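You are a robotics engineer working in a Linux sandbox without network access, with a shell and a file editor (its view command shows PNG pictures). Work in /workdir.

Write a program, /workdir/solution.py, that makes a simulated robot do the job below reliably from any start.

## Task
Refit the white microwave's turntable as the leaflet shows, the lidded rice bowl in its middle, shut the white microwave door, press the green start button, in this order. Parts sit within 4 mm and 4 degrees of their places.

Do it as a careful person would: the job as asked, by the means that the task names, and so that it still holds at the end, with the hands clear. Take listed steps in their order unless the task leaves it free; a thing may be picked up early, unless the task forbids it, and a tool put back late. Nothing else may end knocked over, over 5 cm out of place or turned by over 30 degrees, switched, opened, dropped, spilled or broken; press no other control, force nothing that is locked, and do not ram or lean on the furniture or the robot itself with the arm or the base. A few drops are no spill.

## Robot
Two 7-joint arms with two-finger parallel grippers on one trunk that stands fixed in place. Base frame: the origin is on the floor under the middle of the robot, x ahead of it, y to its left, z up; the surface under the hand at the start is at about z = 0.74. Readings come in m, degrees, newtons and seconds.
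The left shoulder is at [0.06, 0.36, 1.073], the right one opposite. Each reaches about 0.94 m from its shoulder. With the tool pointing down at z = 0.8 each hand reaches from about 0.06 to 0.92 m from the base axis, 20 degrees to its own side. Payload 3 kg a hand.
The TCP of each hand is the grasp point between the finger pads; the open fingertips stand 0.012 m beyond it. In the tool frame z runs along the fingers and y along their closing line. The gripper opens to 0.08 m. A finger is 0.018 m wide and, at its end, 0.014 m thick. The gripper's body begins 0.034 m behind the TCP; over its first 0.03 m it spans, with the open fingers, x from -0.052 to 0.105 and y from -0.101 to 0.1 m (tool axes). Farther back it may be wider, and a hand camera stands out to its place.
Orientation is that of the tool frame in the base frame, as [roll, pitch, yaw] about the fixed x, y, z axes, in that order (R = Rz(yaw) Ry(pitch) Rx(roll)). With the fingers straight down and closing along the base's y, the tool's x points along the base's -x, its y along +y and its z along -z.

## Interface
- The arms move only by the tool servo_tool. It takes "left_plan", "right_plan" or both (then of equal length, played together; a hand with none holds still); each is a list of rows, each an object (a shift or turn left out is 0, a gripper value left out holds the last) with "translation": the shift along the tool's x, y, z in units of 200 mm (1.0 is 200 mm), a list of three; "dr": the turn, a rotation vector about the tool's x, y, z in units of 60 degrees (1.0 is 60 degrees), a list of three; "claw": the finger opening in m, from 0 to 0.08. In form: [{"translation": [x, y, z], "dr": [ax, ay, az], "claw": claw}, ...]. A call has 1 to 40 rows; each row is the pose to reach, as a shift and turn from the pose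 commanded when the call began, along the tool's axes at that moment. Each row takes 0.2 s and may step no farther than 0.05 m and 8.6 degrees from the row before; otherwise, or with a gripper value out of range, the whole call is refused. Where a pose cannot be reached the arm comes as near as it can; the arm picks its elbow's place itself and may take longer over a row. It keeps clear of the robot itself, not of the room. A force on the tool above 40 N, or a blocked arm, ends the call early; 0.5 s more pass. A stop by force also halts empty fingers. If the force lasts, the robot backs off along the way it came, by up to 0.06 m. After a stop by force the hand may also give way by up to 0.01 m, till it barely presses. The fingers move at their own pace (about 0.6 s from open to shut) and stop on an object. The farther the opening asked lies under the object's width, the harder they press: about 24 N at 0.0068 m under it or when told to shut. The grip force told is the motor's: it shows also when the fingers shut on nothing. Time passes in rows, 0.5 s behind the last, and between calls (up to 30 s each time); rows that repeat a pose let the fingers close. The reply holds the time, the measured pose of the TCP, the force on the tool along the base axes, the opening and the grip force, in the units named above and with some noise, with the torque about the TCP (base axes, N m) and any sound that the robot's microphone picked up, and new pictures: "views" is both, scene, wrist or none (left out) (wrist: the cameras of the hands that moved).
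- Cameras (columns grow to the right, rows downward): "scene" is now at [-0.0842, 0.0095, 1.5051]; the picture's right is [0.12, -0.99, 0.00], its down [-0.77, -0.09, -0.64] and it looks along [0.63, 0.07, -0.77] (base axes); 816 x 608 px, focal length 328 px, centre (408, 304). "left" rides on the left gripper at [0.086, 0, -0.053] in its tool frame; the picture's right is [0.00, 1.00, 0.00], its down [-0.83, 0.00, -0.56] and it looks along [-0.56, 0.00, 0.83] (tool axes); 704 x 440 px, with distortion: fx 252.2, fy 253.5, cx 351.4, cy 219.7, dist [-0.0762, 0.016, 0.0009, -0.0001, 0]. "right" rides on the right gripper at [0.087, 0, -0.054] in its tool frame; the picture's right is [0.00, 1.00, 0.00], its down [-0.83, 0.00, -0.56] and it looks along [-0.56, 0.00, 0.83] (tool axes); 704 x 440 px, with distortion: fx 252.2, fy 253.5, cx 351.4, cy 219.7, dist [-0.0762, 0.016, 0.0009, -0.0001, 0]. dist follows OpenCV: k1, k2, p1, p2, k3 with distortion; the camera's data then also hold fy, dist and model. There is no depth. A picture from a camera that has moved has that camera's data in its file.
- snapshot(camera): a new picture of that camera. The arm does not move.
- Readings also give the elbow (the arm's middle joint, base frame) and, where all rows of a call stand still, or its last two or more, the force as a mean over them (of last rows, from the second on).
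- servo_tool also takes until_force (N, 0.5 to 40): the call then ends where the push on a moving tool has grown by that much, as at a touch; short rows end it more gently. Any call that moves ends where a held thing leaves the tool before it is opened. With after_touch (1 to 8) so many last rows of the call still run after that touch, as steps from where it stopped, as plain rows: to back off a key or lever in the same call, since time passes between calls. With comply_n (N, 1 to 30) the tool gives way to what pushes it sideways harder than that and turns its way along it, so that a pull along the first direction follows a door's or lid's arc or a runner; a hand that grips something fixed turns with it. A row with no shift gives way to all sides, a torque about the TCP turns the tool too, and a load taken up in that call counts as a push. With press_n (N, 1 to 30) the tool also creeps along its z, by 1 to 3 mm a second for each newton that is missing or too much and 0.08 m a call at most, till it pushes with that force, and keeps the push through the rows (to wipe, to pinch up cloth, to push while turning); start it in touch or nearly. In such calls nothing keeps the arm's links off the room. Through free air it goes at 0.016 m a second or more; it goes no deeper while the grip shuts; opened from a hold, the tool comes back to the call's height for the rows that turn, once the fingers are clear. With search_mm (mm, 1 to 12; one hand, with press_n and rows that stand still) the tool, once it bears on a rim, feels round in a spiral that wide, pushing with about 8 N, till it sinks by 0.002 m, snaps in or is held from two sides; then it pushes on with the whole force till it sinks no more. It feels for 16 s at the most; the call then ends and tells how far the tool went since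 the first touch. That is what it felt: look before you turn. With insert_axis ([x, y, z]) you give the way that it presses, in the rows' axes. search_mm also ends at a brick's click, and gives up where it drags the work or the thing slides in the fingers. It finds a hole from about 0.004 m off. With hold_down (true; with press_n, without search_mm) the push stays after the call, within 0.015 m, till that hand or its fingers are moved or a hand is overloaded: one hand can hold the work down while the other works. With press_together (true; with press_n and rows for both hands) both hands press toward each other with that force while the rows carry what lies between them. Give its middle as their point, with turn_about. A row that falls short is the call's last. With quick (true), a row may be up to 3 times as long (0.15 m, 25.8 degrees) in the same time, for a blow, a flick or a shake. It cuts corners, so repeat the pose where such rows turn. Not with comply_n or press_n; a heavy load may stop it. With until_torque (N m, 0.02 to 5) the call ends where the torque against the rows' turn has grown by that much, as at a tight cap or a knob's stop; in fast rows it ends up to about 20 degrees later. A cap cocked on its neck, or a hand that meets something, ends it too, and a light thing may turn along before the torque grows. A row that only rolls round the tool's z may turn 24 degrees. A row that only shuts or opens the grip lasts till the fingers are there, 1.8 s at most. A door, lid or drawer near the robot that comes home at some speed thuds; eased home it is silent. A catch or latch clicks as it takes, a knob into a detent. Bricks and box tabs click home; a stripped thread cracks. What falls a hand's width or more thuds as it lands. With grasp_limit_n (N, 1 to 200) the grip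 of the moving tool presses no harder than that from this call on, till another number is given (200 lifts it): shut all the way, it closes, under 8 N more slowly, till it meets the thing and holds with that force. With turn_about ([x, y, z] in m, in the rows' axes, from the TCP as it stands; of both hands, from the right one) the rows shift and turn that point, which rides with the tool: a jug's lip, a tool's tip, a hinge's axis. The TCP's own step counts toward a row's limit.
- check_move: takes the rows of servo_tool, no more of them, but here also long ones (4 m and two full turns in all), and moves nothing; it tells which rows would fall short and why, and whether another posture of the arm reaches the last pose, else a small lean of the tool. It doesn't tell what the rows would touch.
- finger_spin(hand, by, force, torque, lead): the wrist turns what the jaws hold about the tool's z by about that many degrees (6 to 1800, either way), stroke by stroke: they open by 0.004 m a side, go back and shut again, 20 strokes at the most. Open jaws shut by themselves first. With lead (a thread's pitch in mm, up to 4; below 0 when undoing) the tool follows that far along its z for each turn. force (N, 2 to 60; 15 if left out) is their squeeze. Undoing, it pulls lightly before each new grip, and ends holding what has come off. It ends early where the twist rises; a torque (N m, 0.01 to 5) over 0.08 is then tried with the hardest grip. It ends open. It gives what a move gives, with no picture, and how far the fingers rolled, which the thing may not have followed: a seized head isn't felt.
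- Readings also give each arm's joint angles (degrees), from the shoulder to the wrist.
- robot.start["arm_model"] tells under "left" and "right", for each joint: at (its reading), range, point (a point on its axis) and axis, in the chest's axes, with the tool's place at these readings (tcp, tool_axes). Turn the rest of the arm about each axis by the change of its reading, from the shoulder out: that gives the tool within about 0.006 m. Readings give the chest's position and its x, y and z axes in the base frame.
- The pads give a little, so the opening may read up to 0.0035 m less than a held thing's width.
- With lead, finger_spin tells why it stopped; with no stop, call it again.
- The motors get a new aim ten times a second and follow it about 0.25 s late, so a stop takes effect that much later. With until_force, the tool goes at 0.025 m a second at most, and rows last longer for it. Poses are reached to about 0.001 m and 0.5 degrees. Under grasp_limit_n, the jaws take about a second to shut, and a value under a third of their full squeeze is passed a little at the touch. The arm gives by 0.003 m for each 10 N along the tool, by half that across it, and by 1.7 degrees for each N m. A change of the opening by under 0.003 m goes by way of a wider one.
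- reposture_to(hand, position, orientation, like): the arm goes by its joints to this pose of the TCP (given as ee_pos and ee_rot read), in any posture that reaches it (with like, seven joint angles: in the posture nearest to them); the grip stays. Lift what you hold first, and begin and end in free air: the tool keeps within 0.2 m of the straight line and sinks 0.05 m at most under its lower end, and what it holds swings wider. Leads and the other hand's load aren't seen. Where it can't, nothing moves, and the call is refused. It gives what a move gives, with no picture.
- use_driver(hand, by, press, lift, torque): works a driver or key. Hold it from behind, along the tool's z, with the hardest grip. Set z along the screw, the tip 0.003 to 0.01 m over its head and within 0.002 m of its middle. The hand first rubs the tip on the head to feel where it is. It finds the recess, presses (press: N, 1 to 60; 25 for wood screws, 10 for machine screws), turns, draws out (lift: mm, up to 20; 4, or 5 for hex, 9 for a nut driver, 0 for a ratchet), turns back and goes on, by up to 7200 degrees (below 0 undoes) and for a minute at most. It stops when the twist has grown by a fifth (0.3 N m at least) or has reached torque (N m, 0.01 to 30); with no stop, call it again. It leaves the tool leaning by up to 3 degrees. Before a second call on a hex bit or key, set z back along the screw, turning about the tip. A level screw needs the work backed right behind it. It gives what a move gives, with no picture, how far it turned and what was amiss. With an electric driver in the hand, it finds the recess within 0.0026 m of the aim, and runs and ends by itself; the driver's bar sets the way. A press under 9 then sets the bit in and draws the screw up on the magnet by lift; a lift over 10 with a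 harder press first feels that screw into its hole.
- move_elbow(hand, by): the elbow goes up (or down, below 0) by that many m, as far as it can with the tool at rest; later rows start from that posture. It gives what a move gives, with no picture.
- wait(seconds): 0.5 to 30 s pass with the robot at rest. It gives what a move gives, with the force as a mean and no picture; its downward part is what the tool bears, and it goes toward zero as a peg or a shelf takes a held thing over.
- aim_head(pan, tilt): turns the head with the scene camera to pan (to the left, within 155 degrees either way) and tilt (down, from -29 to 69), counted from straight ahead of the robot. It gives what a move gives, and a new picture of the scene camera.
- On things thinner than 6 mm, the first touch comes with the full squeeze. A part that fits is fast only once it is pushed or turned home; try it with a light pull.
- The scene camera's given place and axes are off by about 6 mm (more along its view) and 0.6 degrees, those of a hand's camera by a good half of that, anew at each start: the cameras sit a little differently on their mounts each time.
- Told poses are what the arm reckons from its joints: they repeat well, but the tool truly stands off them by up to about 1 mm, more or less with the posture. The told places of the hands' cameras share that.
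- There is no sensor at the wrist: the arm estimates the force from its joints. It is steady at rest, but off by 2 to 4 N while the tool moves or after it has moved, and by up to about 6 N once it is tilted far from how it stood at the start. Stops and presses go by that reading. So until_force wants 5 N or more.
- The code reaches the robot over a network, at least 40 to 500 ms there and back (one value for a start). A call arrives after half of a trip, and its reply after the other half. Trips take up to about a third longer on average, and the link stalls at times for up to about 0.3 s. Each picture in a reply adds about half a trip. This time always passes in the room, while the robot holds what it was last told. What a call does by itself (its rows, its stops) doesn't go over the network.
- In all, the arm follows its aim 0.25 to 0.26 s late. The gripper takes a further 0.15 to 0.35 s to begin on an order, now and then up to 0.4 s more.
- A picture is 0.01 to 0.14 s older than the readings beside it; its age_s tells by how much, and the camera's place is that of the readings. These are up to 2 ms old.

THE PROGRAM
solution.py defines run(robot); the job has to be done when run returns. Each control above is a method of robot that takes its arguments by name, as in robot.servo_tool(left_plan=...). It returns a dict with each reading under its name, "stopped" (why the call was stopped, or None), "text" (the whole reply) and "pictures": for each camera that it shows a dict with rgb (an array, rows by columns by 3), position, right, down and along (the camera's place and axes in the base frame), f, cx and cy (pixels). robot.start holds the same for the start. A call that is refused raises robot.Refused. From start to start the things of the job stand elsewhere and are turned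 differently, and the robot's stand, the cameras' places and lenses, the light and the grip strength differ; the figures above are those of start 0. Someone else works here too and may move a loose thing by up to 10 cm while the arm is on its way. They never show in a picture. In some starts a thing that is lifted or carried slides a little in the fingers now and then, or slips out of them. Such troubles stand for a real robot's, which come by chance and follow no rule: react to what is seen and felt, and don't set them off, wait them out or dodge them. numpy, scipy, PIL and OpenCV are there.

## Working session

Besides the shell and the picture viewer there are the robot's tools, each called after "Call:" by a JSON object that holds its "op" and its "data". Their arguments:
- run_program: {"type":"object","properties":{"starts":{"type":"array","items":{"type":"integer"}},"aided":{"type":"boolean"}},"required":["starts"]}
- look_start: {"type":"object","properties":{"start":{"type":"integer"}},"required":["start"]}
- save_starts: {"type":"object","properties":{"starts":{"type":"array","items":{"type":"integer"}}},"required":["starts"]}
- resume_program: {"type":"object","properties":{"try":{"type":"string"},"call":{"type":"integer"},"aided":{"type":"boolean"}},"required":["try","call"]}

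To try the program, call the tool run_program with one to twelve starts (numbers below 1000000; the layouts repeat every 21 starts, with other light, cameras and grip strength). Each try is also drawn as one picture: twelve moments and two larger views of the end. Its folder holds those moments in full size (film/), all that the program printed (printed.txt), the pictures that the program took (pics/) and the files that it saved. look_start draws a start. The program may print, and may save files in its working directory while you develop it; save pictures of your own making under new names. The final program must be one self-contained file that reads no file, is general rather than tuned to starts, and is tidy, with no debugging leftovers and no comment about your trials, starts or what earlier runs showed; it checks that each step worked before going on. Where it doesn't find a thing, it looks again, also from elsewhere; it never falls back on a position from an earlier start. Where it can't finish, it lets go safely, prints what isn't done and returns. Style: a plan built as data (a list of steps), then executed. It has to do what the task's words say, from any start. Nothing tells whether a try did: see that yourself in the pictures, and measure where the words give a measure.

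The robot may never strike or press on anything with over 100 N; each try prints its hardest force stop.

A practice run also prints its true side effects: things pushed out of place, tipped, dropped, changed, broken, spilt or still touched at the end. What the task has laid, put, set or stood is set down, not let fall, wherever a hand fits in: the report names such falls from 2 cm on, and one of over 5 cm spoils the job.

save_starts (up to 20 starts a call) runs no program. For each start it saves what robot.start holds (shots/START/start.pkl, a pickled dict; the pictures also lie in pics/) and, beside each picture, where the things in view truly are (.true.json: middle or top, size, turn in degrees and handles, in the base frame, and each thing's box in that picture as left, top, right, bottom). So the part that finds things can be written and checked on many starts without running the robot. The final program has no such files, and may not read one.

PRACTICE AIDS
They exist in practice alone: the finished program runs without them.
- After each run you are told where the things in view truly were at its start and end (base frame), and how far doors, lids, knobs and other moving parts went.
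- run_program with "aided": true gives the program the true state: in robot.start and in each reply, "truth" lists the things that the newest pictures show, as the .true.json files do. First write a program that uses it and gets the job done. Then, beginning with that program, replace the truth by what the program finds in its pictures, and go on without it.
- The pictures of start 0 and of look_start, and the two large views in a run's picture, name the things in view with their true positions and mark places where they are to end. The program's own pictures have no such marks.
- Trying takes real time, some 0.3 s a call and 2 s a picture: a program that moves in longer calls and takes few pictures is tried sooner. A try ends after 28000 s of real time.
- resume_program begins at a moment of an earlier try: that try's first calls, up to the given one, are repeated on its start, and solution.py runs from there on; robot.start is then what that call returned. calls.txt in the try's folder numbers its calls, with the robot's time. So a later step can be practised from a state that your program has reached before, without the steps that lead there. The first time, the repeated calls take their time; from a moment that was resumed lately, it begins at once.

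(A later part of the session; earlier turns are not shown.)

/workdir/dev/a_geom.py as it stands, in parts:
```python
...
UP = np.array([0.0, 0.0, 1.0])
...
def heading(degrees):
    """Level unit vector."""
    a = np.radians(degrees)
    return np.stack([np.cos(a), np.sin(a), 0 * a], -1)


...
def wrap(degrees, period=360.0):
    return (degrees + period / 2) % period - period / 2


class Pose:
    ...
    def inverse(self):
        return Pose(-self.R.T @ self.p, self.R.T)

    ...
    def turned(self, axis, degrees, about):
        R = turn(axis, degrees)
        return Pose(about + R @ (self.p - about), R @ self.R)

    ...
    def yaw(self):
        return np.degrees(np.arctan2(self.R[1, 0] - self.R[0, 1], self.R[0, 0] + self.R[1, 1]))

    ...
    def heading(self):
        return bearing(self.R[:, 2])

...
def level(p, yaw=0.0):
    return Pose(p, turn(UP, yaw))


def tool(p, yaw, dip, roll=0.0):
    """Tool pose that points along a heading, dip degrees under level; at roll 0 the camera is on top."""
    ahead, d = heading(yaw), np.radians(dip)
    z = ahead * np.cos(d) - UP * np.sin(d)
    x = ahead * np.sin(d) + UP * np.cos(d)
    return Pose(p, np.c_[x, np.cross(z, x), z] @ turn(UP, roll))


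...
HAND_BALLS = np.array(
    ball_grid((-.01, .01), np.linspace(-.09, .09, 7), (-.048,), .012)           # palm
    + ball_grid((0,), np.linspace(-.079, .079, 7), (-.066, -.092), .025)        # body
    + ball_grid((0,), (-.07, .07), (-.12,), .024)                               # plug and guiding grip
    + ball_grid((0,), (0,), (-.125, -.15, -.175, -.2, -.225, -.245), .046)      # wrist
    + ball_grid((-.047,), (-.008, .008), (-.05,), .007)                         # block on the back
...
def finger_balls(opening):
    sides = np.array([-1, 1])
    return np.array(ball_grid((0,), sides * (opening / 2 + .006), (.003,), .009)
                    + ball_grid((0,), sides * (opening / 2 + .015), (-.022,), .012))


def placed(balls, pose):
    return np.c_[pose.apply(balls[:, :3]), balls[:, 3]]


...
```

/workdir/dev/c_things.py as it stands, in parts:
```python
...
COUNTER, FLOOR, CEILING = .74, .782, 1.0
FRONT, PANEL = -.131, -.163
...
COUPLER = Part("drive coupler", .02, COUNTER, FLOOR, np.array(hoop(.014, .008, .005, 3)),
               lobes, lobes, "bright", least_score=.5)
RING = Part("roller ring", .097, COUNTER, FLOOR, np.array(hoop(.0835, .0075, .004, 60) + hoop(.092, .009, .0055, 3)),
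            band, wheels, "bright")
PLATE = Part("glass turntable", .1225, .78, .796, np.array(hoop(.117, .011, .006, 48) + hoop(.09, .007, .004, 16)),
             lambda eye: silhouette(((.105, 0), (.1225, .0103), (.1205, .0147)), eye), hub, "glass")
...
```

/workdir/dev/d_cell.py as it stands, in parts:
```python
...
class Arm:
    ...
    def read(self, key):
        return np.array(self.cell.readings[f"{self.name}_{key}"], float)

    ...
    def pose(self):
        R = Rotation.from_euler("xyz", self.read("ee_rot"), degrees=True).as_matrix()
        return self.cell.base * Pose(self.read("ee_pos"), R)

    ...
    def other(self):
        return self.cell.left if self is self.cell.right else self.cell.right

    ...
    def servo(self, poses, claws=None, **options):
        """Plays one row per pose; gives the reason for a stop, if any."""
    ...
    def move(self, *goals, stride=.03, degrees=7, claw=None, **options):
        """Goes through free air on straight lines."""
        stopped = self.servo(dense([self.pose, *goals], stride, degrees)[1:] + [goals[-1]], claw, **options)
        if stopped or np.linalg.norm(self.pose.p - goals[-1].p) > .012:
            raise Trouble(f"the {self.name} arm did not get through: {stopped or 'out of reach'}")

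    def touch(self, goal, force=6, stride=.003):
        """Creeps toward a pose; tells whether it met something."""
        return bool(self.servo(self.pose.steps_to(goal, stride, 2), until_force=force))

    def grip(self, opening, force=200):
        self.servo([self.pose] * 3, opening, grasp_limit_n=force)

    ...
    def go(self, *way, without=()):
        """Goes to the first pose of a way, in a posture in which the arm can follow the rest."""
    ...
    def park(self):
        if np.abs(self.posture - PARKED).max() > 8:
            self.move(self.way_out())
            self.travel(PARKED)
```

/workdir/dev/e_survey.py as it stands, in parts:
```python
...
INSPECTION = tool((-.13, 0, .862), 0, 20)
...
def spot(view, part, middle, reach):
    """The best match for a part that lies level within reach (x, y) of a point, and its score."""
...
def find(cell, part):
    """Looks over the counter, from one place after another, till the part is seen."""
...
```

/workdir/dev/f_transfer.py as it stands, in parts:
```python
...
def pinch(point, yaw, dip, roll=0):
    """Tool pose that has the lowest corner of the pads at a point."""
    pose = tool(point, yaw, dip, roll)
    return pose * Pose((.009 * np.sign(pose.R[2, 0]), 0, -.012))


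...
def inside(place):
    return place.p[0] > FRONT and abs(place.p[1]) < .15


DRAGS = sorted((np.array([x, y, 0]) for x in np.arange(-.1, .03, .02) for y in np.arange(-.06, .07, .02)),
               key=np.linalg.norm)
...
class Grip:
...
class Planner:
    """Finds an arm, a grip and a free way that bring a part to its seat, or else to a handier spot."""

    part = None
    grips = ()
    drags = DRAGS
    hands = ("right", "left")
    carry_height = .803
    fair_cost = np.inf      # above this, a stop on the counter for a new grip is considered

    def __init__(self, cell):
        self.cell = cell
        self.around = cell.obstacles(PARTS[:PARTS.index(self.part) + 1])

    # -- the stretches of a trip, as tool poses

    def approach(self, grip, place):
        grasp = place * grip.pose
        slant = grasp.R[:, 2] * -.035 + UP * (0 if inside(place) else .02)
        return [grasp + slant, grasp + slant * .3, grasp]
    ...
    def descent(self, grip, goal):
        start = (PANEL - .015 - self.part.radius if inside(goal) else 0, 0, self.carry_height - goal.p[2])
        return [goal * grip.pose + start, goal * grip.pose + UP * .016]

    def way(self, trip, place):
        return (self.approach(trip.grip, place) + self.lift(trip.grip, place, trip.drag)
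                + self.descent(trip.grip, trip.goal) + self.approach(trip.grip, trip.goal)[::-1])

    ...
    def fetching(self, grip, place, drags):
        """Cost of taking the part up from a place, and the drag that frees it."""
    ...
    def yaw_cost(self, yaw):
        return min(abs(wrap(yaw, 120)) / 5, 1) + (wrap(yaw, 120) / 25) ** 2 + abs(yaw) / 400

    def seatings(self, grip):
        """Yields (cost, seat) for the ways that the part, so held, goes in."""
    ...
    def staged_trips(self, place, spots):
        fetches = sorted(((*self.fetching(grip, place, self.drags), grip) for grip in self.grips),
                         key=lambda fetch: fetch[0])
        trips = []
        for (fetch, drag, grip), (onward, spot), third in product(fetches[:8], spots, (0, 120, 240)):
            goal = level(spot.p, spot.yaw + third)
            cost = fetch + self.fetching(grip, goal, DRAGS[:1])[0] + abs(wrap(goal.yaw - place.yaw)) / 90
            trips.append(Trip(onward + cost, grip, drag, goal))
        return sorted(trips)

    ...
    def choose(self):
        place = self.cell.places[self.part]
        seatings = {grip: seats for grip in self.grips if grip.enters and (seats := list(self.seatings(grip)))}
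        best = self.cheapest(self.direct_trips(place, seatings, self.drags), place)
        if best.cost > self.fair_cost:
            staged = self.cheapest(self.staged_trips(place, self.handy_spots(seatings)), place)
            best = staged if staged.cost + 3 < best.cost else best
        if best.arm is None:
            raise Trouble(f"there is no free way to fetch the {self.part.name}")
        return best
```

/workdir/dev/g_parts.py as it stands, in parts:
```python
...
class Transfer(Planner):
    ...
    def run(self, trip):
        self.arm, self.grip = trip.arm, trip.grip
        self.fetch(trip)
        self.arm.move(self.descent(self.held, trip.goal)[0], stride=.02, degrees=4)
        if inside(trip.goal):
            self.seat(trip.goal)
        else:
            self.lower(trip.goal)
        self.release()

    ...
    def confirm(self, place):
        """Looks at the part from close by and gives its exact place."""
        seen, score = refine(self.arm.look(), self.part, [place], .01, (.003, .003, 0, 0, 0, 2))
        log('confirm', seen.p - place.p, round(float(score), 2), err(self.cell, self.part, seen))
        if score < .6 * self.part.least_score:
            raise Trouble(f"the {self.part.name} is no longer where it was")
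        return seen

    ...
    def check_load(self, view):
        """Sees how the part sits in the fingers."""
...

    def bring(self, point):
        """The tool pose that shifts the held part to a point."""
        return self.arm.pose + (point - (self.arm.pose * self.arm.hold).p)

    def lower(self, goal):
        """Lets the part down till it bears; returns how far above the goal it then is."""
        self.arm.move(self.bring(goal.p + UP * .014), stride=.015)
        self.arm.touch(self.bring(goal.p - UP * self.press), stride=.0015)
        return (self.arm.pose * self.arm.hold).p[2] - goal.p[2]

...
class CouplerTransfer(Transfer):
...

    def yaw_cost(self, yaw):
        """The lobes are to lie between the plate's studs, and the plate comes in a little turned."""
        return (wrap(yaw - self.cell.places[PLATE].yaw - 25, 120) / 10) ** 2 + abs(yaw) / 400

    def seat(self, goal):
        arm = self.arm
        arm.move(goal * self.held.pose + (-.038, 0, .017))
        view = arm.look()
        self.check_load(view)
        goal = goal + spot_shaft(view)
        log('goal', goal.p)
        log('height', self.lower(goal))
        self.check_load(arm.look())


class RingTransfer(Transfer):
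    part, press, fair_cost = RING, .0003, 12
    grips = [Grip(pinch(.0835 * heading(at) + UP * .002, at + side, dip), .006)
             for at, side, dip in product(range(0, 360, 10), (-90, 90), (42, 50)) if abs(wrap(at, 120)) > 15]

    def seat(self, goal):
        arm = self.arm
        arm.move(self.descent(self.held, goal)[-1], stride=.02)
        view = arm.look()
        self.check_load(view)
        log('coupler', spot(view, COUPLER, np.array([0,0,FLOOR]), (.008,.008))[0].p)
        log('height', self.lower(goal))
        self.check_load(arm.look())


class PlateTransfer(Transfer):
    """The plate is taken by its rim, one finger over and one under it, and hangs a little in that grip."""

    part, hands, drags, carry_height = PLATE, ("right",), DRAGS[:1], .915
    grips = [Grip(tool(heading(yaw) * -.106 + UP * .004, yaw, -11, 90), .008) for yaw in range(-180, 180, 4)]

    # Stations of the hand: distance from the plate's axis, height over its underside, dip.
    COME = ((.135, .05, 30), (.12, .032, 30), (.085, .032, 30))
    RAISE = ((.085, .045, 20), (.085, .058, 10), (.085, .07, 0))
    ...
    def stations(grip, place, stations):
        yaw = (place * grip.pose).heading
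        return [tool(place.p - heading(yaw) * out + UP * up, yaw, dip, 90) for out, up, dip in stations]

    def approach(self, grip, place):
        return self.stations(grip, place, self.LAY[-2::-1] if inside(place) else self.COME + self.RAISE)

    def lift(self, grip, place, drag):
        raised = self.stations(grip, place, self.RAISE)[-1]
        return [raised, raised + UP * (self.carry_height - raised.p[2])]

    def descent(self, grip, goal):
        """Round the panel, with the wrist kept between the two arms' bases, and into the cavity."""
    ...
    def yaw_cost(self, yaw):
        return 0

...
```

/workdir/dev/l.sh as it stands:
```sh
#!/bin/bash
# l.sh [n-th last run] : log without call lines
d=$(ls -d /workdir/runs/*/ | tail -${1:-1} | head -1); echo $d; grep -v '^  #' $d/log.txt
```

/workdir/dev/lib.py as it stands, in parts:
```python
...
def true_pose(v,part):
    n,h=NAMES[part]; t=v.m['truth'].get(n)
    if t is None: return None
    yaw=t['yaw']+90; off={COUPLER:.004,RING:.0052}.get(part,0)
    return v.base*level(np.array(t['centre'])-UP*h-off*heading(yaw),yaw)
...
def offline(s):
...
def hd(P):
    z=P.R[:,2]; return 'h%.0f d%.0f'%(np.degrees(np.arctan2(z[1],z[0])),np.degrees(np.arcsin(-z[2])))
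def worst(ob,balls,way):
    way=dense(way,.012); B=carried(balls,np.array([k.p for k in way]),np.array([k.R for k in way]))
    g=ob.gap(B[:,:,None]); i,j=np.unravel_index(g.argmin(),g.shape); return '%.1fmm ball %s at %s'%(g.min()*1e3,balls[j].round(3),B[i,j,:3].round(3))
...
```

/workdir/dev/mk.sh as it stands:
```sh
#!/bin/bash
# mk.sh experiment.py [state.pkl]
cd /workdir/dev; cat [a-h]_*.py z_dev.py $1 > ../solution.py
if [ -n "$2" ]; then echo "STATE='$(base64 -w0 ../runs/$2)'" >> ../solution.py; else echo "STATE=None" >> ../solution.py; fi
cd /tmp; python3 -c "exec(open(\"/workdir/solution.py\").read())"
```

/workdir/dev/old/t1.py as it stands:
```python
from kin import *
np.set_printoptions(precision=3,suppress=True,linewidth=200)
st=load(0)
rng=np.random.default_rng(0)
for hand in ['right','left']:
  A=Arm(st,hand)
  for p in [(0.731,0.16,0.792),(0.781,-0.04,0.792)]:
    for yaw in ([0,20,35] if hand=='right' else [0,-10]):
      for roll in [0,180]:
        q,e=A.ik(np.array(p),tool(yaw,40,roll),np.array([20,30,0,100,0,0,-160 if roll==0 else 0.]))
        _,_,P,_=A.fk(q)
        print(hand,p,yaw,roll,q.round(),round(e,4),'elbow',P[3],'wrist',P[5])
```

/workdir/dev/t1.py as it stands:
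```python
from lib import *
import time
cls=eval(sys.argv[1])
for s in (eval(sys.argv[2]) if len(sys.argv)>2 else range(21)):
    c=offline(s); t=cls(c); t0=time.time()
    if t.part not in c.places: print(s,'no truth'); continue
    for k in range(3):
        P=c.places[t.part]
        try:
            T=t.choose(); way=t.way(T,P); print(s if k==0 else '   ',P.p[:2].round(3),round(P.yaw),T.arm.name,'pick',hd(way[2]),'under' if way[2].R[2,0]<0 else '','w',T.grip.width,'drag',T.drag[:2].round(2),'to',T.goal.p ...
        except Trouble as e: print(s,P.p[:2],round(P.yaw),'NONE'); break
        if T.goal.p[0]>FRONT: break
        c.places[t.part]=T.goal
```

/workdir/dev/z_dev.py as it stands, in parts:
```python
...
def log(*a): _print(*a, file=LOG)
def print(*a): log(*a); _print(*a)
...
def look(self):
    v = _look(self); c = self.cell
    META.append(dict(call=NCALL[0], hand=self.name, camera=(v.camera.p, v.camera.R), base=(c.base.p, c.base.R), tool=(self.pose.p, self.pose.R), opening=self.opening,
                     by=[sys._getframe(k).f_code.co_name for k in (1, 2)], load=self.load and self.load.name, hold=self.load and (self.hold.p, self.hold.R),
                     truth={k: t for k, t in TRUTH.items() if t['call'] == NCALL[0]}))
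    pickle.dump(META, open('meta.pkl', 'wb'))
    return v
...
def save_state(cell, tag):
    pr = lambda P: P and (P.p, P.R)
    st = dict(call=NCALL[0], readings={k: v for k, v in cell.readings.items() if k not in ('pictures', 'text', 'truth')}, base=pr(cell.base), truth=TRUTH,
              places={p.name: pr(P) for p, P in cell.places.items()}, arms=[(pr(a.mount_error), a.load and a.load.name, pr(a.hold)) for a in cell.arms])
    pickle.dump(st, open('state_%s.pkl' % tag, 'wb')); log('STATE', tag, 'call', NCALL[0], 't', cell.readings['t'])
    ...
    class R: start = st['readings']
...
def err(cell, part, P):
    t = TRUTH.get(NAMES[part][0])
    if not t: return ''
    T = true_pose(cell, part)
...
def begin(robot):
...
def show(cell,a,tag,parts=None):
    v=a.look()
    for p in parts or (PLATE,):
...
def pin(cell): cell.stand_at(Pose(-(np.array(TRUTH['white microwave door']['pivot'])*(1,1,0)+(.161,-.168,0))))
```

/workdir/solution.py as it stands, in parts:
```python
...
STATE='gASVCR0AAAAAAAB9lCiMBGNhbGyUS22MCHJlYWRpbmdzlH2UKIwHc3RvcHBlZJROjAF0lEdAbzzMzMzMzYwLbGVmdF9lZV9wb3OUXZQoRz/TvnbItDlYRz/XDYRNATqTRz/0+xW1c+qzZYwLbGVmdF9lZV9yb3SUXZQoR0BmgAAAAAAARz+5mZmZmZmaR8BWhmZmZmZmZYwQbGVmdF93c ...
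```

```bash
cd /workdir/dev; ./l.sh
```

```text
/workdir/runs/026_start3/
```

```bash
cd /workdir/dev; cat > x3.py <<'E'
def run(robot):
    cell=begin(robot); pin(cell); a=cell.right
    def rep(tag):
        a.look(); T=true_pose(cell,RING); t=TRUTH['roller ring']; log(tag,(T.p*1e3).round(1),T.yaw,t['tilt'],t['foot_top_z'],a.read('wrist_force'))
    a.grip(0)
    P=lambda x,z=.789: pinch((x,0,z),0,42)
    a.move(P(-.094,.82)); a.move(P(-.094))
    for x in np.arange(-.088,-.077,.002):
        a.move(P(x),stride=.001); rep('fwd %.3f'%x)
    a.move(P(-.09,.82),P(-.05,.82)); rep('free'); a.move(P(-.05))
    for x in np.arange(-.068,-.087,-.002):
        a.move(P(x),stride=.001); rep('back %.3f'%x)
    a.move(P(-.05,.82)); rep('free')
E
./mk.sh x3.py 022_start3/state_ring.pkl
```

```text
(no output)
```

Call:
{"op": "resume_program", "data": {"try": "022_start3", "call": 109, "aided": true}}

```text
start 3: the program ran to its end; ended at 303 s after 40 calls; force stops 0; side effects: none; picture: runs/027_start3/film.png
truly, at the start (base frame, m): roller ring middle [0.524, 0.179, 0.747], turned -78.0 degrees; small glass turntable middle [0.67, -0.351, 0.784], turned -97.0 degrees; bowl of lemon rice middle [0.492, -0.024, 0.767], turned -90.0 degrees; splatter lid middle [0.589, -0.165, 0.758], turned -97.0 degrees; drive coupler middle [0.613, 0.028, 0.746], turned -92.0 degrees; white microwave door middle [0.452, 0.265, 0.89], turned to 90.0 degrees (shut 0.0, open 90.0); green start button middle [0.616, -0.135, 0.812], slid to -0.0 (shut 0.0, open 0.003); white microwave time dial middle [0.609, -0.113, 0.89], turned to 0.0 degrees (shut 0.0, open 300.0); turntable leaflet middle [0.767, 0.055, 1.153], turned -90.0 degrees; red stop button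 middle [0.616, -0.091, 0.812], slid to -0.0 (shut 0.0, open 0.003); drying stand middle [0.67, -0.351, 0.76], turned -97.0 degrees
truly, at the end (base frame, m): roller ring middle [0.779, 0.108, 0.789], turned -101.0 degrees; bowl of lemon rice middle [0.492, -0.024, 0.767], turned -90.0 degrees; splatter lid middle [0.589, -0.165, 0.758], turned -97.0 degrees; drive coupler middle [0.784, 0.111, 0.789], turned -70.0 degrees; white microwave door middle [0.452, 0.265, 0.89], turned to 90.0 degrees (shut 0.0, open 90.0); red stop button middle [0.616, -0.091, 0.812], slid to -0.0 (shut 0.0, open 0.003); white microwave time dial middle [0.609, -0.113, 0.89], turned to 0.0 degrees (shut 0.0, open 300.0); turntable leaflet middle [0.767, 0.055, 1.153], turned -90.0 degrees
truly, parts that move: white microwave door turns from 0 (shut) to 90 (open) degrees: 90 at the start, 90 to 90 on the way, 90 at the end; green start button slides from 0 (shut) to 3 (open) mm: -0 at the start, -0 to -0 on the way, -0 at the end; white microwave time dial turns from 0 (shut) to 300 (open) degrees: 0 at the start, 0 to 0 on the way, 0 at the end; red stop button slides from 0 (shut) to 3 (open) mm: -0 at the start, -0 to -0 on the way, -0 at the end
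```

```bash
cd /workdir/dev; ./l.sh
```

```text
/workdir/runs/027_start3/
fwd -0.088 [  0.9   2.9 782. ] -9.999999999999998 1 [0.781, 0.797] [ 1.2  1.4 -0.5]
fwd -0.086 [  2.9   2.9 782. ] -9.999999999999998 0 [0.782, 0.796] [1.1 1.5 0.3]
fwd -0.084 [  3.9   2.8 782. ] -9.0 0 [0.782, 0.797] [1.2 2.5 1.3]
fwd -0.082 [  5.9   3.8 783. ] -9.0 1 [0.781, 0.799] [-0.6  2.6 -0.1]
fwd -0.080 [  8.9   3.8 783. ] -9.0 2 [0.781, 0.8] [2.8 3.2 0.4]
fwd -0.078 [  9.9   3.8 783. ] -9.0 1 [0.781, 0.8] [0.5 2.4 0.6]
free [  9.9   3.8 783. ] -9.0 1 [0.781, 0.8] [2.2 0.5 0. ]
back -0.068 [  8.9   3.8 783. ] -9.0 1 [0.781, 0.8] [1.8 4.  0.5]
back -0.070 [  5.9   2.8 783. ] -9.0 2 [0.781, 0.8] [ 2.3  2.  -1.2]
back -0.072 [ -2.1   3.8 782. ] -9.0 0 [0.782, 0.796] [ 1.6  2.7 -0.9]
back -0.074 [ -2.1   3.8 782. ] -9.0 0 [0.782, 0.796] [ 2.1  2.8 -0.3]
back -0.076 [ -2.1   3.8 782. ] -9.0 0 [0.782, 0.796] [ 1.7  1.7 -1. ]
back -0.078 [ -3.1   2.9 782. ] -9.999999999999998 0 [0.782, 0.796] [ 2.3  2.3 -0.9]
back -0.080 [ -5.1   2.9 782. ] -9.999999999999998 0 [0.782, 0.796] [2.  3.6 0.6]
back -0.082 [ -7.1   1.9 782. ] -9.999999999999998 0 [0.782, 0.796] [1.9 3.4 0.9]
back -0.084 [ -9.1   1.  782. ] -10.999999999999998 0 [0.782, 0.796] [-0.4  2.7 -2.5]
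back -0.086 [-10.1   2.  784. ] -10.999999999999998 1 [0.782, 0.8] [ 3.2  3.  -1.5]
free [ -7.1  -1.  782. ] -10.999999999999998 0 [0.782, 0.796] [ 2.1  1.8 -0.9]
```

```bash
cd /workdir/dev
cat > x3.py <<'E'
def run(robot):
    cell=begin(robot); a=cell.right
    def rep(tag):
        show(cell,a,tag); T=true_pose(cell,RING); log('      ring',(T.p*1e3).round(1),round(T.yaw))
    a.grip(0,16); rep('weak')
    r,y=.1045,-.0015
    for t,d in ((16,0),(14,0),(12.5,5),(11,11),(9.5,16),(8,20),(6,26),(4,31),(2.3,35)):
        s,c=np.sin(np.radians(t)),np.cos(np.radians(t))
        a.move(tool((.095-(.095+r)*c+.004*s,y,.8+(.095+r)*s),0,d,90),stride=.003,degrees=2); rep('lay %.1f'%t)
    save_state(cell,'laid')
    P=a.pose; up=P.R[:,1]*np.sign(P.R[2,1]); o=a.opening
    a.servo([P+up*.002,P+up*.004,P+up*.004],[o+.004,o+.008,o+.008]); rep('open')
    P=a.pose
    for k in range(1,8):
        a.move(P+(-.005*k,0,0),stride=.002); rep('out')
E
./mk.sh x3.py 025_start3/state_over.pkl
```

```text
(no output)
```

Call:
{"op": "resume_program", "data": {"try": "025_start3", "call": 129, "aided": true}}

```text
start 3: the program ran to its end; ended at 349 s after 36 calls; force stops 0; side effects: vo plate is still touched; picture: runs/028_start3/film.png
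truly, at the start (base frame, m): roller ring middle [0.524, 0.179, 0.747], turned -78.0 degrees; small glass turntable middle [0.67, -0.351, 0.784], turned -97.0 degrees; bowl of lemon rice middle [0.492, -0.024, 0.767], turned -90.0 degrees; splatter lid middle [0.589, -0.165, 0.758], turned -97.0 degrees; drive coupler middle [0.613, 0.028, 0.746], turned -92.0 degrees; white microwave door middle [0.452, 0.265, 0.89], turned to 90.0 degrees (shut 0.0, open 90.0); green start button middle [0.616, -0.135, 0.812], slid to -0.0 (shut 0.0, open 0.003); white microwave time dial middle [0.609, -0.113, 0.89], turned to 0.0 degrees (shut 0.0, open 300.0); turntable leaflet middle [0.767, 0.055, 1.153], turned -90.0 degrees; red stop button middle [0.616, -0.091, 0.812], slid to -0.0 (shut 0.0, open 0.003); drying stand middle [0.67, -0.351, 0.76], turned -97.0 degrees
truly, at the end (base frame, m): roller ring middle [0.773, 0.109, 0.79], turned -99.0 degrees; small glass turntable middle [0.78, 0.112, 0.801], turned -68.0 degrees; bowl of lemon rice middle [0.492, -0.024, 0.767], turned -90.0 degrees; splatter lid middle [0.589, -0.165, 0.758], turned -97.0 degrees; drive coupler middle [0.784, 0.111, 0.789], turned -70.0 degrees; white microwave door middle [0.452, 0.265, 0.89], turned to 90.0 degrees (shut 0.0, open 90.0); turntable leaflet middle [0.767, 0.055, 1.153], turned -90.0 degrees
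truly, parts that move: white microwave door turns from 0 (shut) to 90 (open) degrees: 90 at the start, 90 to 90 on the way, 90 at the end; green start button slides from 0 (shut) to 3 (open) mm: -0 at the start, -0 to -0 on the way, -0 at the end; white microwave time dial turns from 0 (shut) to 300 (open) degrees: 0 at the start, 0 to 0 on the way, 0 at the end; red stop button slides from 0 (shut) to 3 (open) mm: -0 at the start, -0 to -0 on the way, -0 at the end
```

```bash
cd /workdir/dev; ./l.sh | paste - - | sed 's/ T \[[^]]*\]//g'
```

```text
/workdir/runs/028_start3/	weak table [-0.004  0.002  0.85 ] yaw 20.0 tilt 10 [0.813, 0.887] rel [102.5   1.5 -16.5] o 0.0116 F [ 1.4  1.9 -5.2]
      ring [ -1.1   1.9 782. ] -10	lay 16.0 table [0.007 0.001 0.838] yaw 20.0 tilt 10 [0.801, 0.875] rel [102.1   2.1 -17.7] o 0.0118 F [ 3.8  0.6 -8. ]
      ring [ -1.1   1.9 782. ] -10	lay 14.0 table [ 0.004 -0.     0.831] yaw 20.0 tilt 10 [0.794, 0.868] rel [101.8   1.5 -16.9] o 0.0118 F [ 3.2  1.5 -7. ]
      ring [ -1.1   1.9 782. ] -10	lay 12.5 table [ 0.002 -0.     0.821] yaw 20.0 tilt 13 [0.775, 0.866] rel [101.    1.9 -22.1] o 0.0112 F [ 2.5  0.4 -5.2]
      ring [ -1.1   1.9 782. ] -10	lay 11.0 table [0.001 0.001 0.817] yaw 21.0 tilt 12 [0.775, 0.86] rel [100.9   1.6 -20.4] o 0.0080 F [ 3.2  1.  -4.1]
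      ring [ -9.1   0.8 782. ] -9	lay 9.5 table [0.    0.001 0.816] yaw 21.0 tilt 11 [0.776, 0.855] rel [101.2   2.6 -17.6] o 0.0068 F [ 4.2  0.4 -3.7]
      ring [-11.1   1.9 783. ] -10	lay 8.0 table [-0.001  0.001  0.813] yaw 21.0 tilt 9 [0.777, 0.849] rel [100.8   2.5 -15.3] o 0.0072 F [ 4.   2.3 -0.8]
      ring [-12.1   1.9 783. ] -10	lay 6.0 table [-0.001  0.002  0.809] yaw 21.0 tilt 6 [0.781, 0.836] rel [102.3   3.8 -11. ] o 0.0091 F [ 1.6  2.  -1.7]
      ring [-13.1   1.8 784. ] -9	lay 4.0 table [-0.001  0.002  0.806] yaw 22.0 tilt 4 [0.783, 0.829] rel [102.7   3.   -9.1] o 0.0104 F [2.2 3.1 0.1]
      ring [-14.1   0.8 784. ] -9	lay 2.3 table [-0.001  0.002  0.803] yaw 21.0 tilt 2 [0.786, 0.819] rel [103.2   3.4  -5.8] o 0.0118 F [1.9 2.2 3.3]
      ring [-13.1  -0.2 783. ] -9	STATE laid call 149 t 328.8
open table [0.    0.002 0.802] yaw 22.0 tilt 4 [0.781, 0.824] rel [101.8   3.1  -9.5] o 0.0194 F [1.7 3.8 3.7]	      ring [-13.1  -0.2 783. ] -9
out table [-0.001  0.002  0.801] yaw 22.0 tilt 1 [0.786, 0.816] rel [105.8   3.9  -9.2] o 0.0198 F [ 1.4  3.3 -0.1]	      ring [-13.1  -0.2 783. ] -9
out table [-0.001  0.002  0.801] yaw 22.0 tilt 1 [0.786, 0.816] rel [111.1   3.4 -10.3] o 0.0198 F [ 1.   2.1 -0.4]	      ring [-13.1  -0.2 783. ] -9
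out table [-0.001  0.002  0.801] yaw 22.0 tilt 1 [0.786, 0.816] rel [115.6   2.9 -10.7] o 0.0198 F [2.5 2.7 1.2]	      ring [-13.1  -0.2 783. ] -9
out table [-0.001  0.002  0.801] yaw 22.0 tilt 1 [0.786, 0.816] rel [120.5   2.4 -10.7] o 0.0198 F [2.3 2.6 0.2]	      ring [-13.1  -0.2 783. ] -9
out table [-0.001  0.002  0.801] yaw 22.0 tilt 1 [0.786, 0.816] rel [126.4   3.8 -10.9] o 0.0198 F [1.5 3.9 1. ]	      ring [-13.1  -0.2 783. ] -9
out table [-0.001  0.002  0.801] yaw 22.0 tilt 1 [0.786, 0.816] rel [130.7   3.3  -9.8] o 0.0198 F [ 4.5  3.1 -0.3]	      ring [-13.1  -0.2 783. ] -9
out table [-0.001  0.002  0.801] yaw 22.0 tilt 1 [0.786, 0.816] rel [136.    2.9 -11. ] o 0.0198 F [4.5 1.8 0.1]	      ring [-13.1  -0.2 783. ] -9
```

```bash
cd /workdir/dev
python3 - <<'E'
s=open('f_transfer.py').read()
s=s.replace("        return min(abs(wrap(yaw, 120)) / 5, 1) + (wrap(yaw, 120) / 25) ** 2 + abs(yaw) / 400","        return abs(yaw) / 400")
open('f_transfer.py','w').write(s)
s=open('g_parts.py').read()
s=s.replace('''    def seat(self, goal):
        arm = self.arm
        arm.move(self.descent(self.held, goal)[-1], stride=.02)''','''    def yaw_cost(self, yaw):
        """One wheel is to face the robot."""
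        return np.inf if wrap(yaw - 60, 120) else abs(yaw) / 400

    def seat(self, goal):
        arm = self.arm
        arm.move(self.descent(self.held, goal)[-1], stride=.02)''')
open('g_parts.py','w').write(s)
E
(python3 t1.py RingTransfer 'range(0,21,2)' > /tmp/o1 & python3 t1.py RingTransfer 'range(1,21,2)' > /tmp/o2; wait); cat /tmp/o1 /tmp/o2
```

```text
0 [-0.2382  0.0536] 4 NONE
2 [-0.247  0.073] 5 left pick h105 d42  w 0.006 drag [-0.08 -0.04] to [0. 0.] -60 h40 d42 cost 4.8 [0.025] gap 8.2 5.7 1s
4 [-0.2342  0.0505] 6 NONE
6 [-0.2402  0.0565] 5 NONE
8 [-0.2128  0.068 ] 23 NONE
10 [-0.245  0.066] -12 right pick h98 d42  w 0.006 drag [-0.06 -0.04] to [0. 0.] -60 h50 d42 cost 4.1 [0.026] gap 8.2 5.7 1s
12 [-0.233  0.066] -4 left pick h96 d42  w 0.006 drag [-0.04 -0.04] to [0. 0.] -60 h40 d42 cost 4.4 [0.023] gap 8.2 5.7 1s
14 [-0.2112  0.0589] 1 NONE
16 [-0.247   0.0677] 14 NONE
18 [-0.2332  0.0654] 7 NONE
20 [-0.203  0.07 ] -135 left pick h85 d42  w 0.006 drag [-0.04 -0.04] to [0. 0.] -180 h40 d42 cost 4.8 [0.023] gap 8.2 5.7 1s
1 [-0.241  0.071] 6 left pick h106 d42  w 0.006 drag [-0.1  -0.04] to [0. 0.] -60 h40 d42 cost 5.5 [0.022] gap 7.5 5.7 1s
3 [-0.2621  0.0679] 12 NONE
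5 [-0.2025  0.0834] 150 NONE
7 [-0.2031  0.0543] 8 NONE
9 [-0.234  0.071] 7 right pick h107 d42  w 0.006 drag [-0.1  -0.04] to [0. 0.] -60 h40 d42 cost 5.7 [0.015] gap 6.8 5.7 1s
11 [-0.26   0.062] -2 right pick h98 d42  w 0.006 drag [-0.02 -0.02] to [0. 0.] -60 h40 d42 cost 3.2 [0.016] gap 8.2 5.7 1s
13 [-0.212  0.047] -15 right pick h85 d42  w 0.006 drag [-0.04 -0.02] to [0. 0.] -60 h40 d42 cost 3.4 [0.015] gap 8.2 5.7 1s
15 [-0.252  0.025] 0 right pick h70 d50  w 0.006 drag [0. 0.] to [-0.34  0.  ] -20 h50 d50 cost 1.3 [0.033] gap 18.1 5.7 3s
    [-0.34  0.  ] -20 right pick h0 d42  w 0.006 drag [0. 0.] to [0. 0.] -60 h-40 d42 cost 1.1 [0.018] gap 23.6 5.7 3s
17 [-0.258  0.052] 9 right pick h79 d50  w 0.006 drag [ 0.   -0.02] to [-0.34 -0.28] 20 h90 d50 cost 1.4 [0.022] gap 18.1 5.7 2s
    [-0.34 -0.28] 20 right pick h-80 d42  w 0.006 drag [0. 0.] to [0. 0.] 60 h-40 d42 cost 1.1 [0.027] gap 25.2 17.1 2s
19 [-0.2352  0.0607] 3 NONE
```

```bash
cd /workdir/dev; python3 - <<'E'
s=open('g_parts.py').read()
s=s.replace('''if abs(wrap(at, 120)) > 15]
''','''if abs(wrap(at, 120)) > 15]
    grips = [Grip(pinch(.098 * heading(at) + UP * .003, at + 180, dip), .014) for at, dip in product((0, 120, 240), (42, 50, 58))]
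''')
open('g_parts.py','w').write(s)
E
(python3 t1.py RingTransfer 'range(0,21,2)' > /tmp/o1 & python3 t1.py RingTransfer 'range(1,21,2)' > /tmp/o2; wait); cat /tmp/o1 /tmp/o2
```

```text
0 [-0.2382  0.0536] 4 NONE
2 [-0.2472  0.0725] 5 NONE
4 [-0.2342  0.0505] 6 NONE
6 [-0.2402  0.0565] 5 NONE
8 [-0.2128  0.068 ] 23 NONE
10 [-0.2451  0.0661] -12 NONE
12 [-0.2332  0.0664] -4 NONE
14 [-0.2112  0.0589] 1 NONE
16 [-0.247   0.0677] 14 NONE
18 [-0.2332  0.0654] 7 NONE
20 [-0.2033  0.0697] -135 NONE
1 [-0.2412  0.0715] 6 NONE
3 [-0.2621  0.0679] 12 NONE
5 [-0.2025  0.0834] 150 NONE
7 [-0.2031  0.0543] 8 NONE
9 [-0.2342  0.0714] 7 NONE
11 [-0.2602  0.0622] -2 NONE
13 [-0.212   0.0473] -15 NONE
15 [-0.2522  0.025 ] 0 NONE
17 [-0.2581  0.0522] 9 NONE
19 [-0.2352  0.0607] 3 NONE
```

```bash
cd /workdir/dev; python3 - <<'E'
from lib import *
c=offline(0); t=RingTransfer(c); P=c.places[RING]
for G in t.grips[6:]:
    seat=level((0,0,FLOOR),-60); ld=np.concatenate([finger_balls(G.width), placed(RING.balls, G.pose.inverse())])
    print(hd(P*G.pose),hd(seat*G.pose),list(t.seatings(G)),t.fetching(G,P,t.drags))
    for w,b in ((t.approach(G,P),HAND_BALLS),(t.approach(G,P),finger_balls(G.opening)),(t.approach(G,seat),HAND_BALLS),(t.descent(G,seat),ld)): print('   ',worst(t.around,b,w))
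E
```

```text
h64 d42 h0 d42 [(0.15, <lib.Pose object at 0x7f10c9383d10>)] (inf, None)
    -23.6mm ball [-0.04   0.    -0.066  0.017] at [-0.316 -0.105  0.772]
    -8.4mm ball [ 0.     0.029 -0.022  0.012] at [-0.27  -0.077  0.796]
    32.0mm ball [ 0.    -0.079 -0.066  0.025] at [-0.176  0.079  0.867]
    10.9mm ball [0.043 0.079 0.063 0.004] at [-0.289 -0.079  0.81 ]
h64 d50 h0 d50 [(0.15, <lib.Pose object at 0x7f10c9383e30>)] (inf, None)
    -16.9mm ball [-0.01   0.03  -0.048  0.012] at [-0.271 -0.083  0.788]
    -1.9mm ball [ 0.     0.029 -0.022  0.012] at [-0.266 -0.07   0.797]
    32.0mm ball [ 0.    -0.079 -0.066  0.025] at [-0.164  0.079  0.877]
    10.9mm ball [0.049 0.079 0.055 0.004] at [-0.289 -0.079  0.81 ]
h64 d58 h0 d58 [(0.15, <lib.Pose object at 0x7f10c9383ef0>)] (inf, None)
    -16.6mm ball [-0.04   0.    -0.066  0.017] at [-0.311 -0.095  0.793]
    4.7mm ball [ 0.     0.029 -0.022  0.012] at [-0.262 -0.061  0.792]
    31.0mm ball [ 0.     0.    -0.175  0.046] at [-0.195 -0.     0.957]
    10.9mm ball [0.055 0.079 0.046 0.004] at [-0.289 -0.079  0.81 ]
```

```bash
cd /workdir/dev; python3 - <<'E'
s=open('g_parts.py').read()
a=s.index("class RingTransfer"); b=s.index("class PlateTransfer")
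s=s[:a]+'''def ring_grips():
    """On the hoop for the way in; on a wheel for setting it right."""
    for at, side, dip in product(range(0, 360, 10), (-90, 90), (42, 50)):
        if abs(wrap(at, 120)) > 15:
            yield Grip(pinch(.0835 * heading(at) + UP * .002, at + side, dip), .006, 2)
    for at in (0, 120, 240):
        yield Grip(pinch(.1 * heading(at) + UP * .004, at + 180, 52), .014, enters=False)


class RingTransfer(Transfer):
    part, grips, press, hop, fair_cost = RING, list(ring_grips()), .0003, .003, 16

    def yaw_cost(self, yaw):
        """One wheel is to face the robot."""
        return abs(wrap(yaw - 60, 120)) / (1 if self.within else 15) + abs(yaw) / 400

    def seated(self):
        return np.hypot(*self.place.p[:2]) < .0015 and abs(wrap(self.place.yaw - 60, 120)) < 2


'''+s[b:]
s=s.replace('''        self.arm.move(self.descent(self.held, trip.goal)[0], stride=.02, degrees=4)
        if inside(trip.goal):''','''        self.arm.move(*self.descent(self.held, trip.goal)[:-1], stride=.02, degrees=4)
        if inside(trip.goal):''')
s=s.replace('''    def bring(self, point):
        """The tool pose that shifts the held part to a point."""
        return self.arm.pose + (point - (self.arm.pose * self.arm.hold).p)
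''','''    def bring(self, goal):
        """The tool pose that shifts the held part to a place and turns it to that place's yaw."""
        held = self.arm.pose * self.arm.hold
        return self.arm.pose.turned(UP, goal.yaw - held.yaw, held.p) + (goal.p - held.p)

    def seat(self, goal):
        self.arm.move(self.bring(goal + UP * self.hover), stride=.02)
        self.check_load(self.arm.look())
        self.lower(goal)
''').replace("self.bring(goal.p + UP * .014)","self.bring(goal + UP * self.hover)").replace("self.bring(goal.p - UP * self.press)","self.bring(goal + UP * -self.press)")
open('g_parts.py','w').write(s)
s=open('f_transfer.py').read()
s=s.replace('''    carry_height = .803
''','''    carry_height = .803
    hop = .016              # how far it is lifted to be set right within the cavity
''').replace('''PARTS.index(self.part) + 1])
''','''PARTS.index(self.part) + 1])
        self.place = cell.places[self.part]
        self.within = inside(self.place)
        self.hover = self.hop if self.within else .016
        if self.within:
            self.carry_height, self.drags = self.part.seat + self.hop, DRAGS[:1]
''').replace('''        start = (PANEL - .015 - self.part.radius if inside(goal) else 0, 0, self.carry_height - goal.p[2])
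        return [goal * grip.pose + start, goal * grip.pose + UP * .016]''','''        back = PANEL - .015 - self.part.radius if inside(goal) and not self.within else 0
        return [goal * grip.pose + (back, 0, self.carry_height - goal.p[2]), goal * grip.pose + UP * self.hover]''')
s=s.replace("if grip.enters and (seats := list(self.seatings(grip)))}","\n                    if (grip.enters or self.within) and (seats := list(self.seatings(grip)))}").replace("self.grips \n","self.grips\n")
s=s.replace("return place.p[0] > FRONT and abs(place.p[1]) < .15","return place.p[0] > FRONT and abs(place.p[1]) < .15 and place.p[2] > .77")
open('f_transfer.py','w').write(s)
E
cat > x1.py <<'E'
def do(cell,cls):
    part=cls.part
    for k in range(5):
        if part in cell.places and inside(cell.places[part]):
            a=cell.right; a.other.park(); a.grip(.08); a.go(INSPECTION); v=a.look()
            P,sc=spot(v,part,np.array([0,0,part.seat]),(.02,.02)); log('inside',P.p,P.yaw,sc,err(cell,part,P)); cell.places[part]=P
            if part is COUPLER or cls(cell).seated(): break
        else: find(cell,part)
        t=cls(cell); t.run(t.choose())
    save_state(cell,cls.part.name.split()[-1])
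def run(robot):
    cell=begin(robot); pin(cell)
    if not STATE: do(cell,CouplerTransfer)
    do(cell,RingTransfer)
    find(cell,PLATE)
    t=PlateTransfer(cell); trip=t.choose(); a=t.arm=trip.arm; g=t.grip=trip.grip; place=cell.places[PLATE]
    a.go(*t.way(trip,place),without=[PLATE])
    place=t.confirm(place)
    come=t.stations(g,place,t.COME); up=t.stations(g,place,t.RAISE)
    a.move(come[1]); a.touch(come[2]); a.grip(0); show(cell,a,'gripped')
    a.move(*up,stride=.005,degrees=2)
    a.move(t.lift(g,place,0)[-1],stride=.01); show(cell,a,'high')
    D=t.descent(g,trip.goal)
    a.move(*D[:-1],stride=.015,degrees=3); show(cell,a,'gate')
    a.move(D[-1],stride=.015); show(cell,a,'over')
    save_state(cell,'over')
E
./mk.sh x1.py 022_start3/state_coupler.pkl
```

```text
(no output)
```

Call:
{"op": "resume_program", "data": {"try": "022_start3", "call": 67, "aided": true}}

```text
start 3: the program crashed; ended at 283 s after 57 calls; force stops 0; side effects: none; picture: runs/029_start3/film.png
truly, at the start (base frame, m): roller ring middle [0.524, 0.179, 0.747], turned -78.0 degrees; small glass turntable middle [0.67, -0.351, 0.784], turned -97.0 degrees; bowl of lemon rice middle [0.492, -0.024, 0.767], turned -90.0 degrees; splatter lid middle [0.589, -0.165, 0.758], turned -97.0 degrees; drive coupler middle [0.613, 0.028, 0.746], turned -92.0 degrees; white microwave door middle [0.452, 0.265, 0.89], turned to 90.0 degrees (shut 0.0, open 90.0); green start button middle [0.616, -0.135, 0.812], slid to -0.0 (shut 0.0, open 0.003); white microwave time dial middle [0.609, -0.113, 0.89], turned to 0.0 degrees (shut 0.0, open 300.0); turntable leaflet middle [0.767, 0.055, 1.153], turned -90.0 degrees; red stop button middle [0.616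, -0.091, 0.812], slid to -0.0 (shut 0.0, open 0.003); drying stand middle [0.67, -0.351, 0.76], turned -97.0 degrees
truly, at the end (base frame, m): roller ring middle [0.807, 0.11, 0.791], turned -148.0 degrees; bowl of lemon rice middle [0.492, -0.024, 0.767], turned -90.0 degrees; splatter lid middle [0.589, -0.165, 0.758], turned -97.0 degrees; drive coupler middle [0.784, 0.111, 0.789], turned -70.0 degrees; white microwave door middle [0.452, 0.265, 0.89], turned to 90.0 degrees (shut 0.0, open 90.0); turntable leaflet middle [0.767, 0.055, 1.153], turned -90.0 degrees
truly, parts that move: white microwave door turns from 0 (shut) to 90 (open) degrees: 90 at the start, 90 to 90 on the way, 90 at the end; green start button slides from 0 (shut) to 3 (open) mm: -0 at the start, -0 to -0 on the way, -0 at the end; white microwave time dial turns from 0 (shut) to 300 (open) degrees: 0 at the start, 0 to 0 on the way, 0 at the end; red stop button slides from 0 (shut) to 3 (open) mm: -0 at the start, -0 to -0 on the way, -0 at the end
Traceback (most recent call last):
  File "solution.py", line 1297, in run
    do(cell,RingTransfer)
    ~~^^^^^^^^^^^^^^^^^^^
  File "solution.py", line 1292, in do
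    t=cls(cell); t.run(t.choose())
                 ~~~~~^^^^^^^^^^^^
  File "solution.py", line 1041, in run
    self.fetch(trip)
    ~~~~~~~~~~^^^^^^
  File "solution.py", line 1075, in fetch
    raise Trouble(f"the fingers missed the {part.name}")
<run_path>.Trouble: the fingers missed the roller ring
```

```bash
cd /workdir/dev; ./l.sh | grep -v survey
```

```text
/workdir/runs/029_start3/
confirm [-0.0011 -0.0006  0.    ] 0.67 ERR [-0.3  1.6  0. ] 0 true [-0.262  0.068  0.74 ] yaw 12 tilt 0
confirm [0.0003 0.0005 0.    ] 0.63 ERR [0.  2.1 0. ] -0 true [-0.262  0.068  0.74 ] yaw 12 tilt 0
load [-0.0009  0.0031  0.0008] tilt 1.1 0.53 ERR [-0.4  1.9  0.7] -3 true [-0.303  0.032  0.803] yaw 15 tilt 1
load [ 0.      0.0009 -0.0024] tilt 1.1 0.5 ERR [ 2.1  1.  -1.8] -1 true [-0.002 -0.     0.798] yaw -47 tilt 0
inside [-0.0012 -0.0011  0.782 ] -49.712525634199345 0.5651111337759842 ERR [ 0.2 -0.1  0. ] 0 true [-0.001 -0.001  0.782] yaw -50 tilt 0
confirm [-0.0003 -0.0004  0.    ] 0.61 ERR [-0.2 -0.5  0. ] 0 true [-0.001 -0.001  0.782] yaw -50 tilt 0
confirm [-0.0006 -0.0003  0.    ] 0.61 ERR [-0.8 -0.7  0. ] 0 true [-0.001 -0.001  0.782] yaw -50 tilt 0
```

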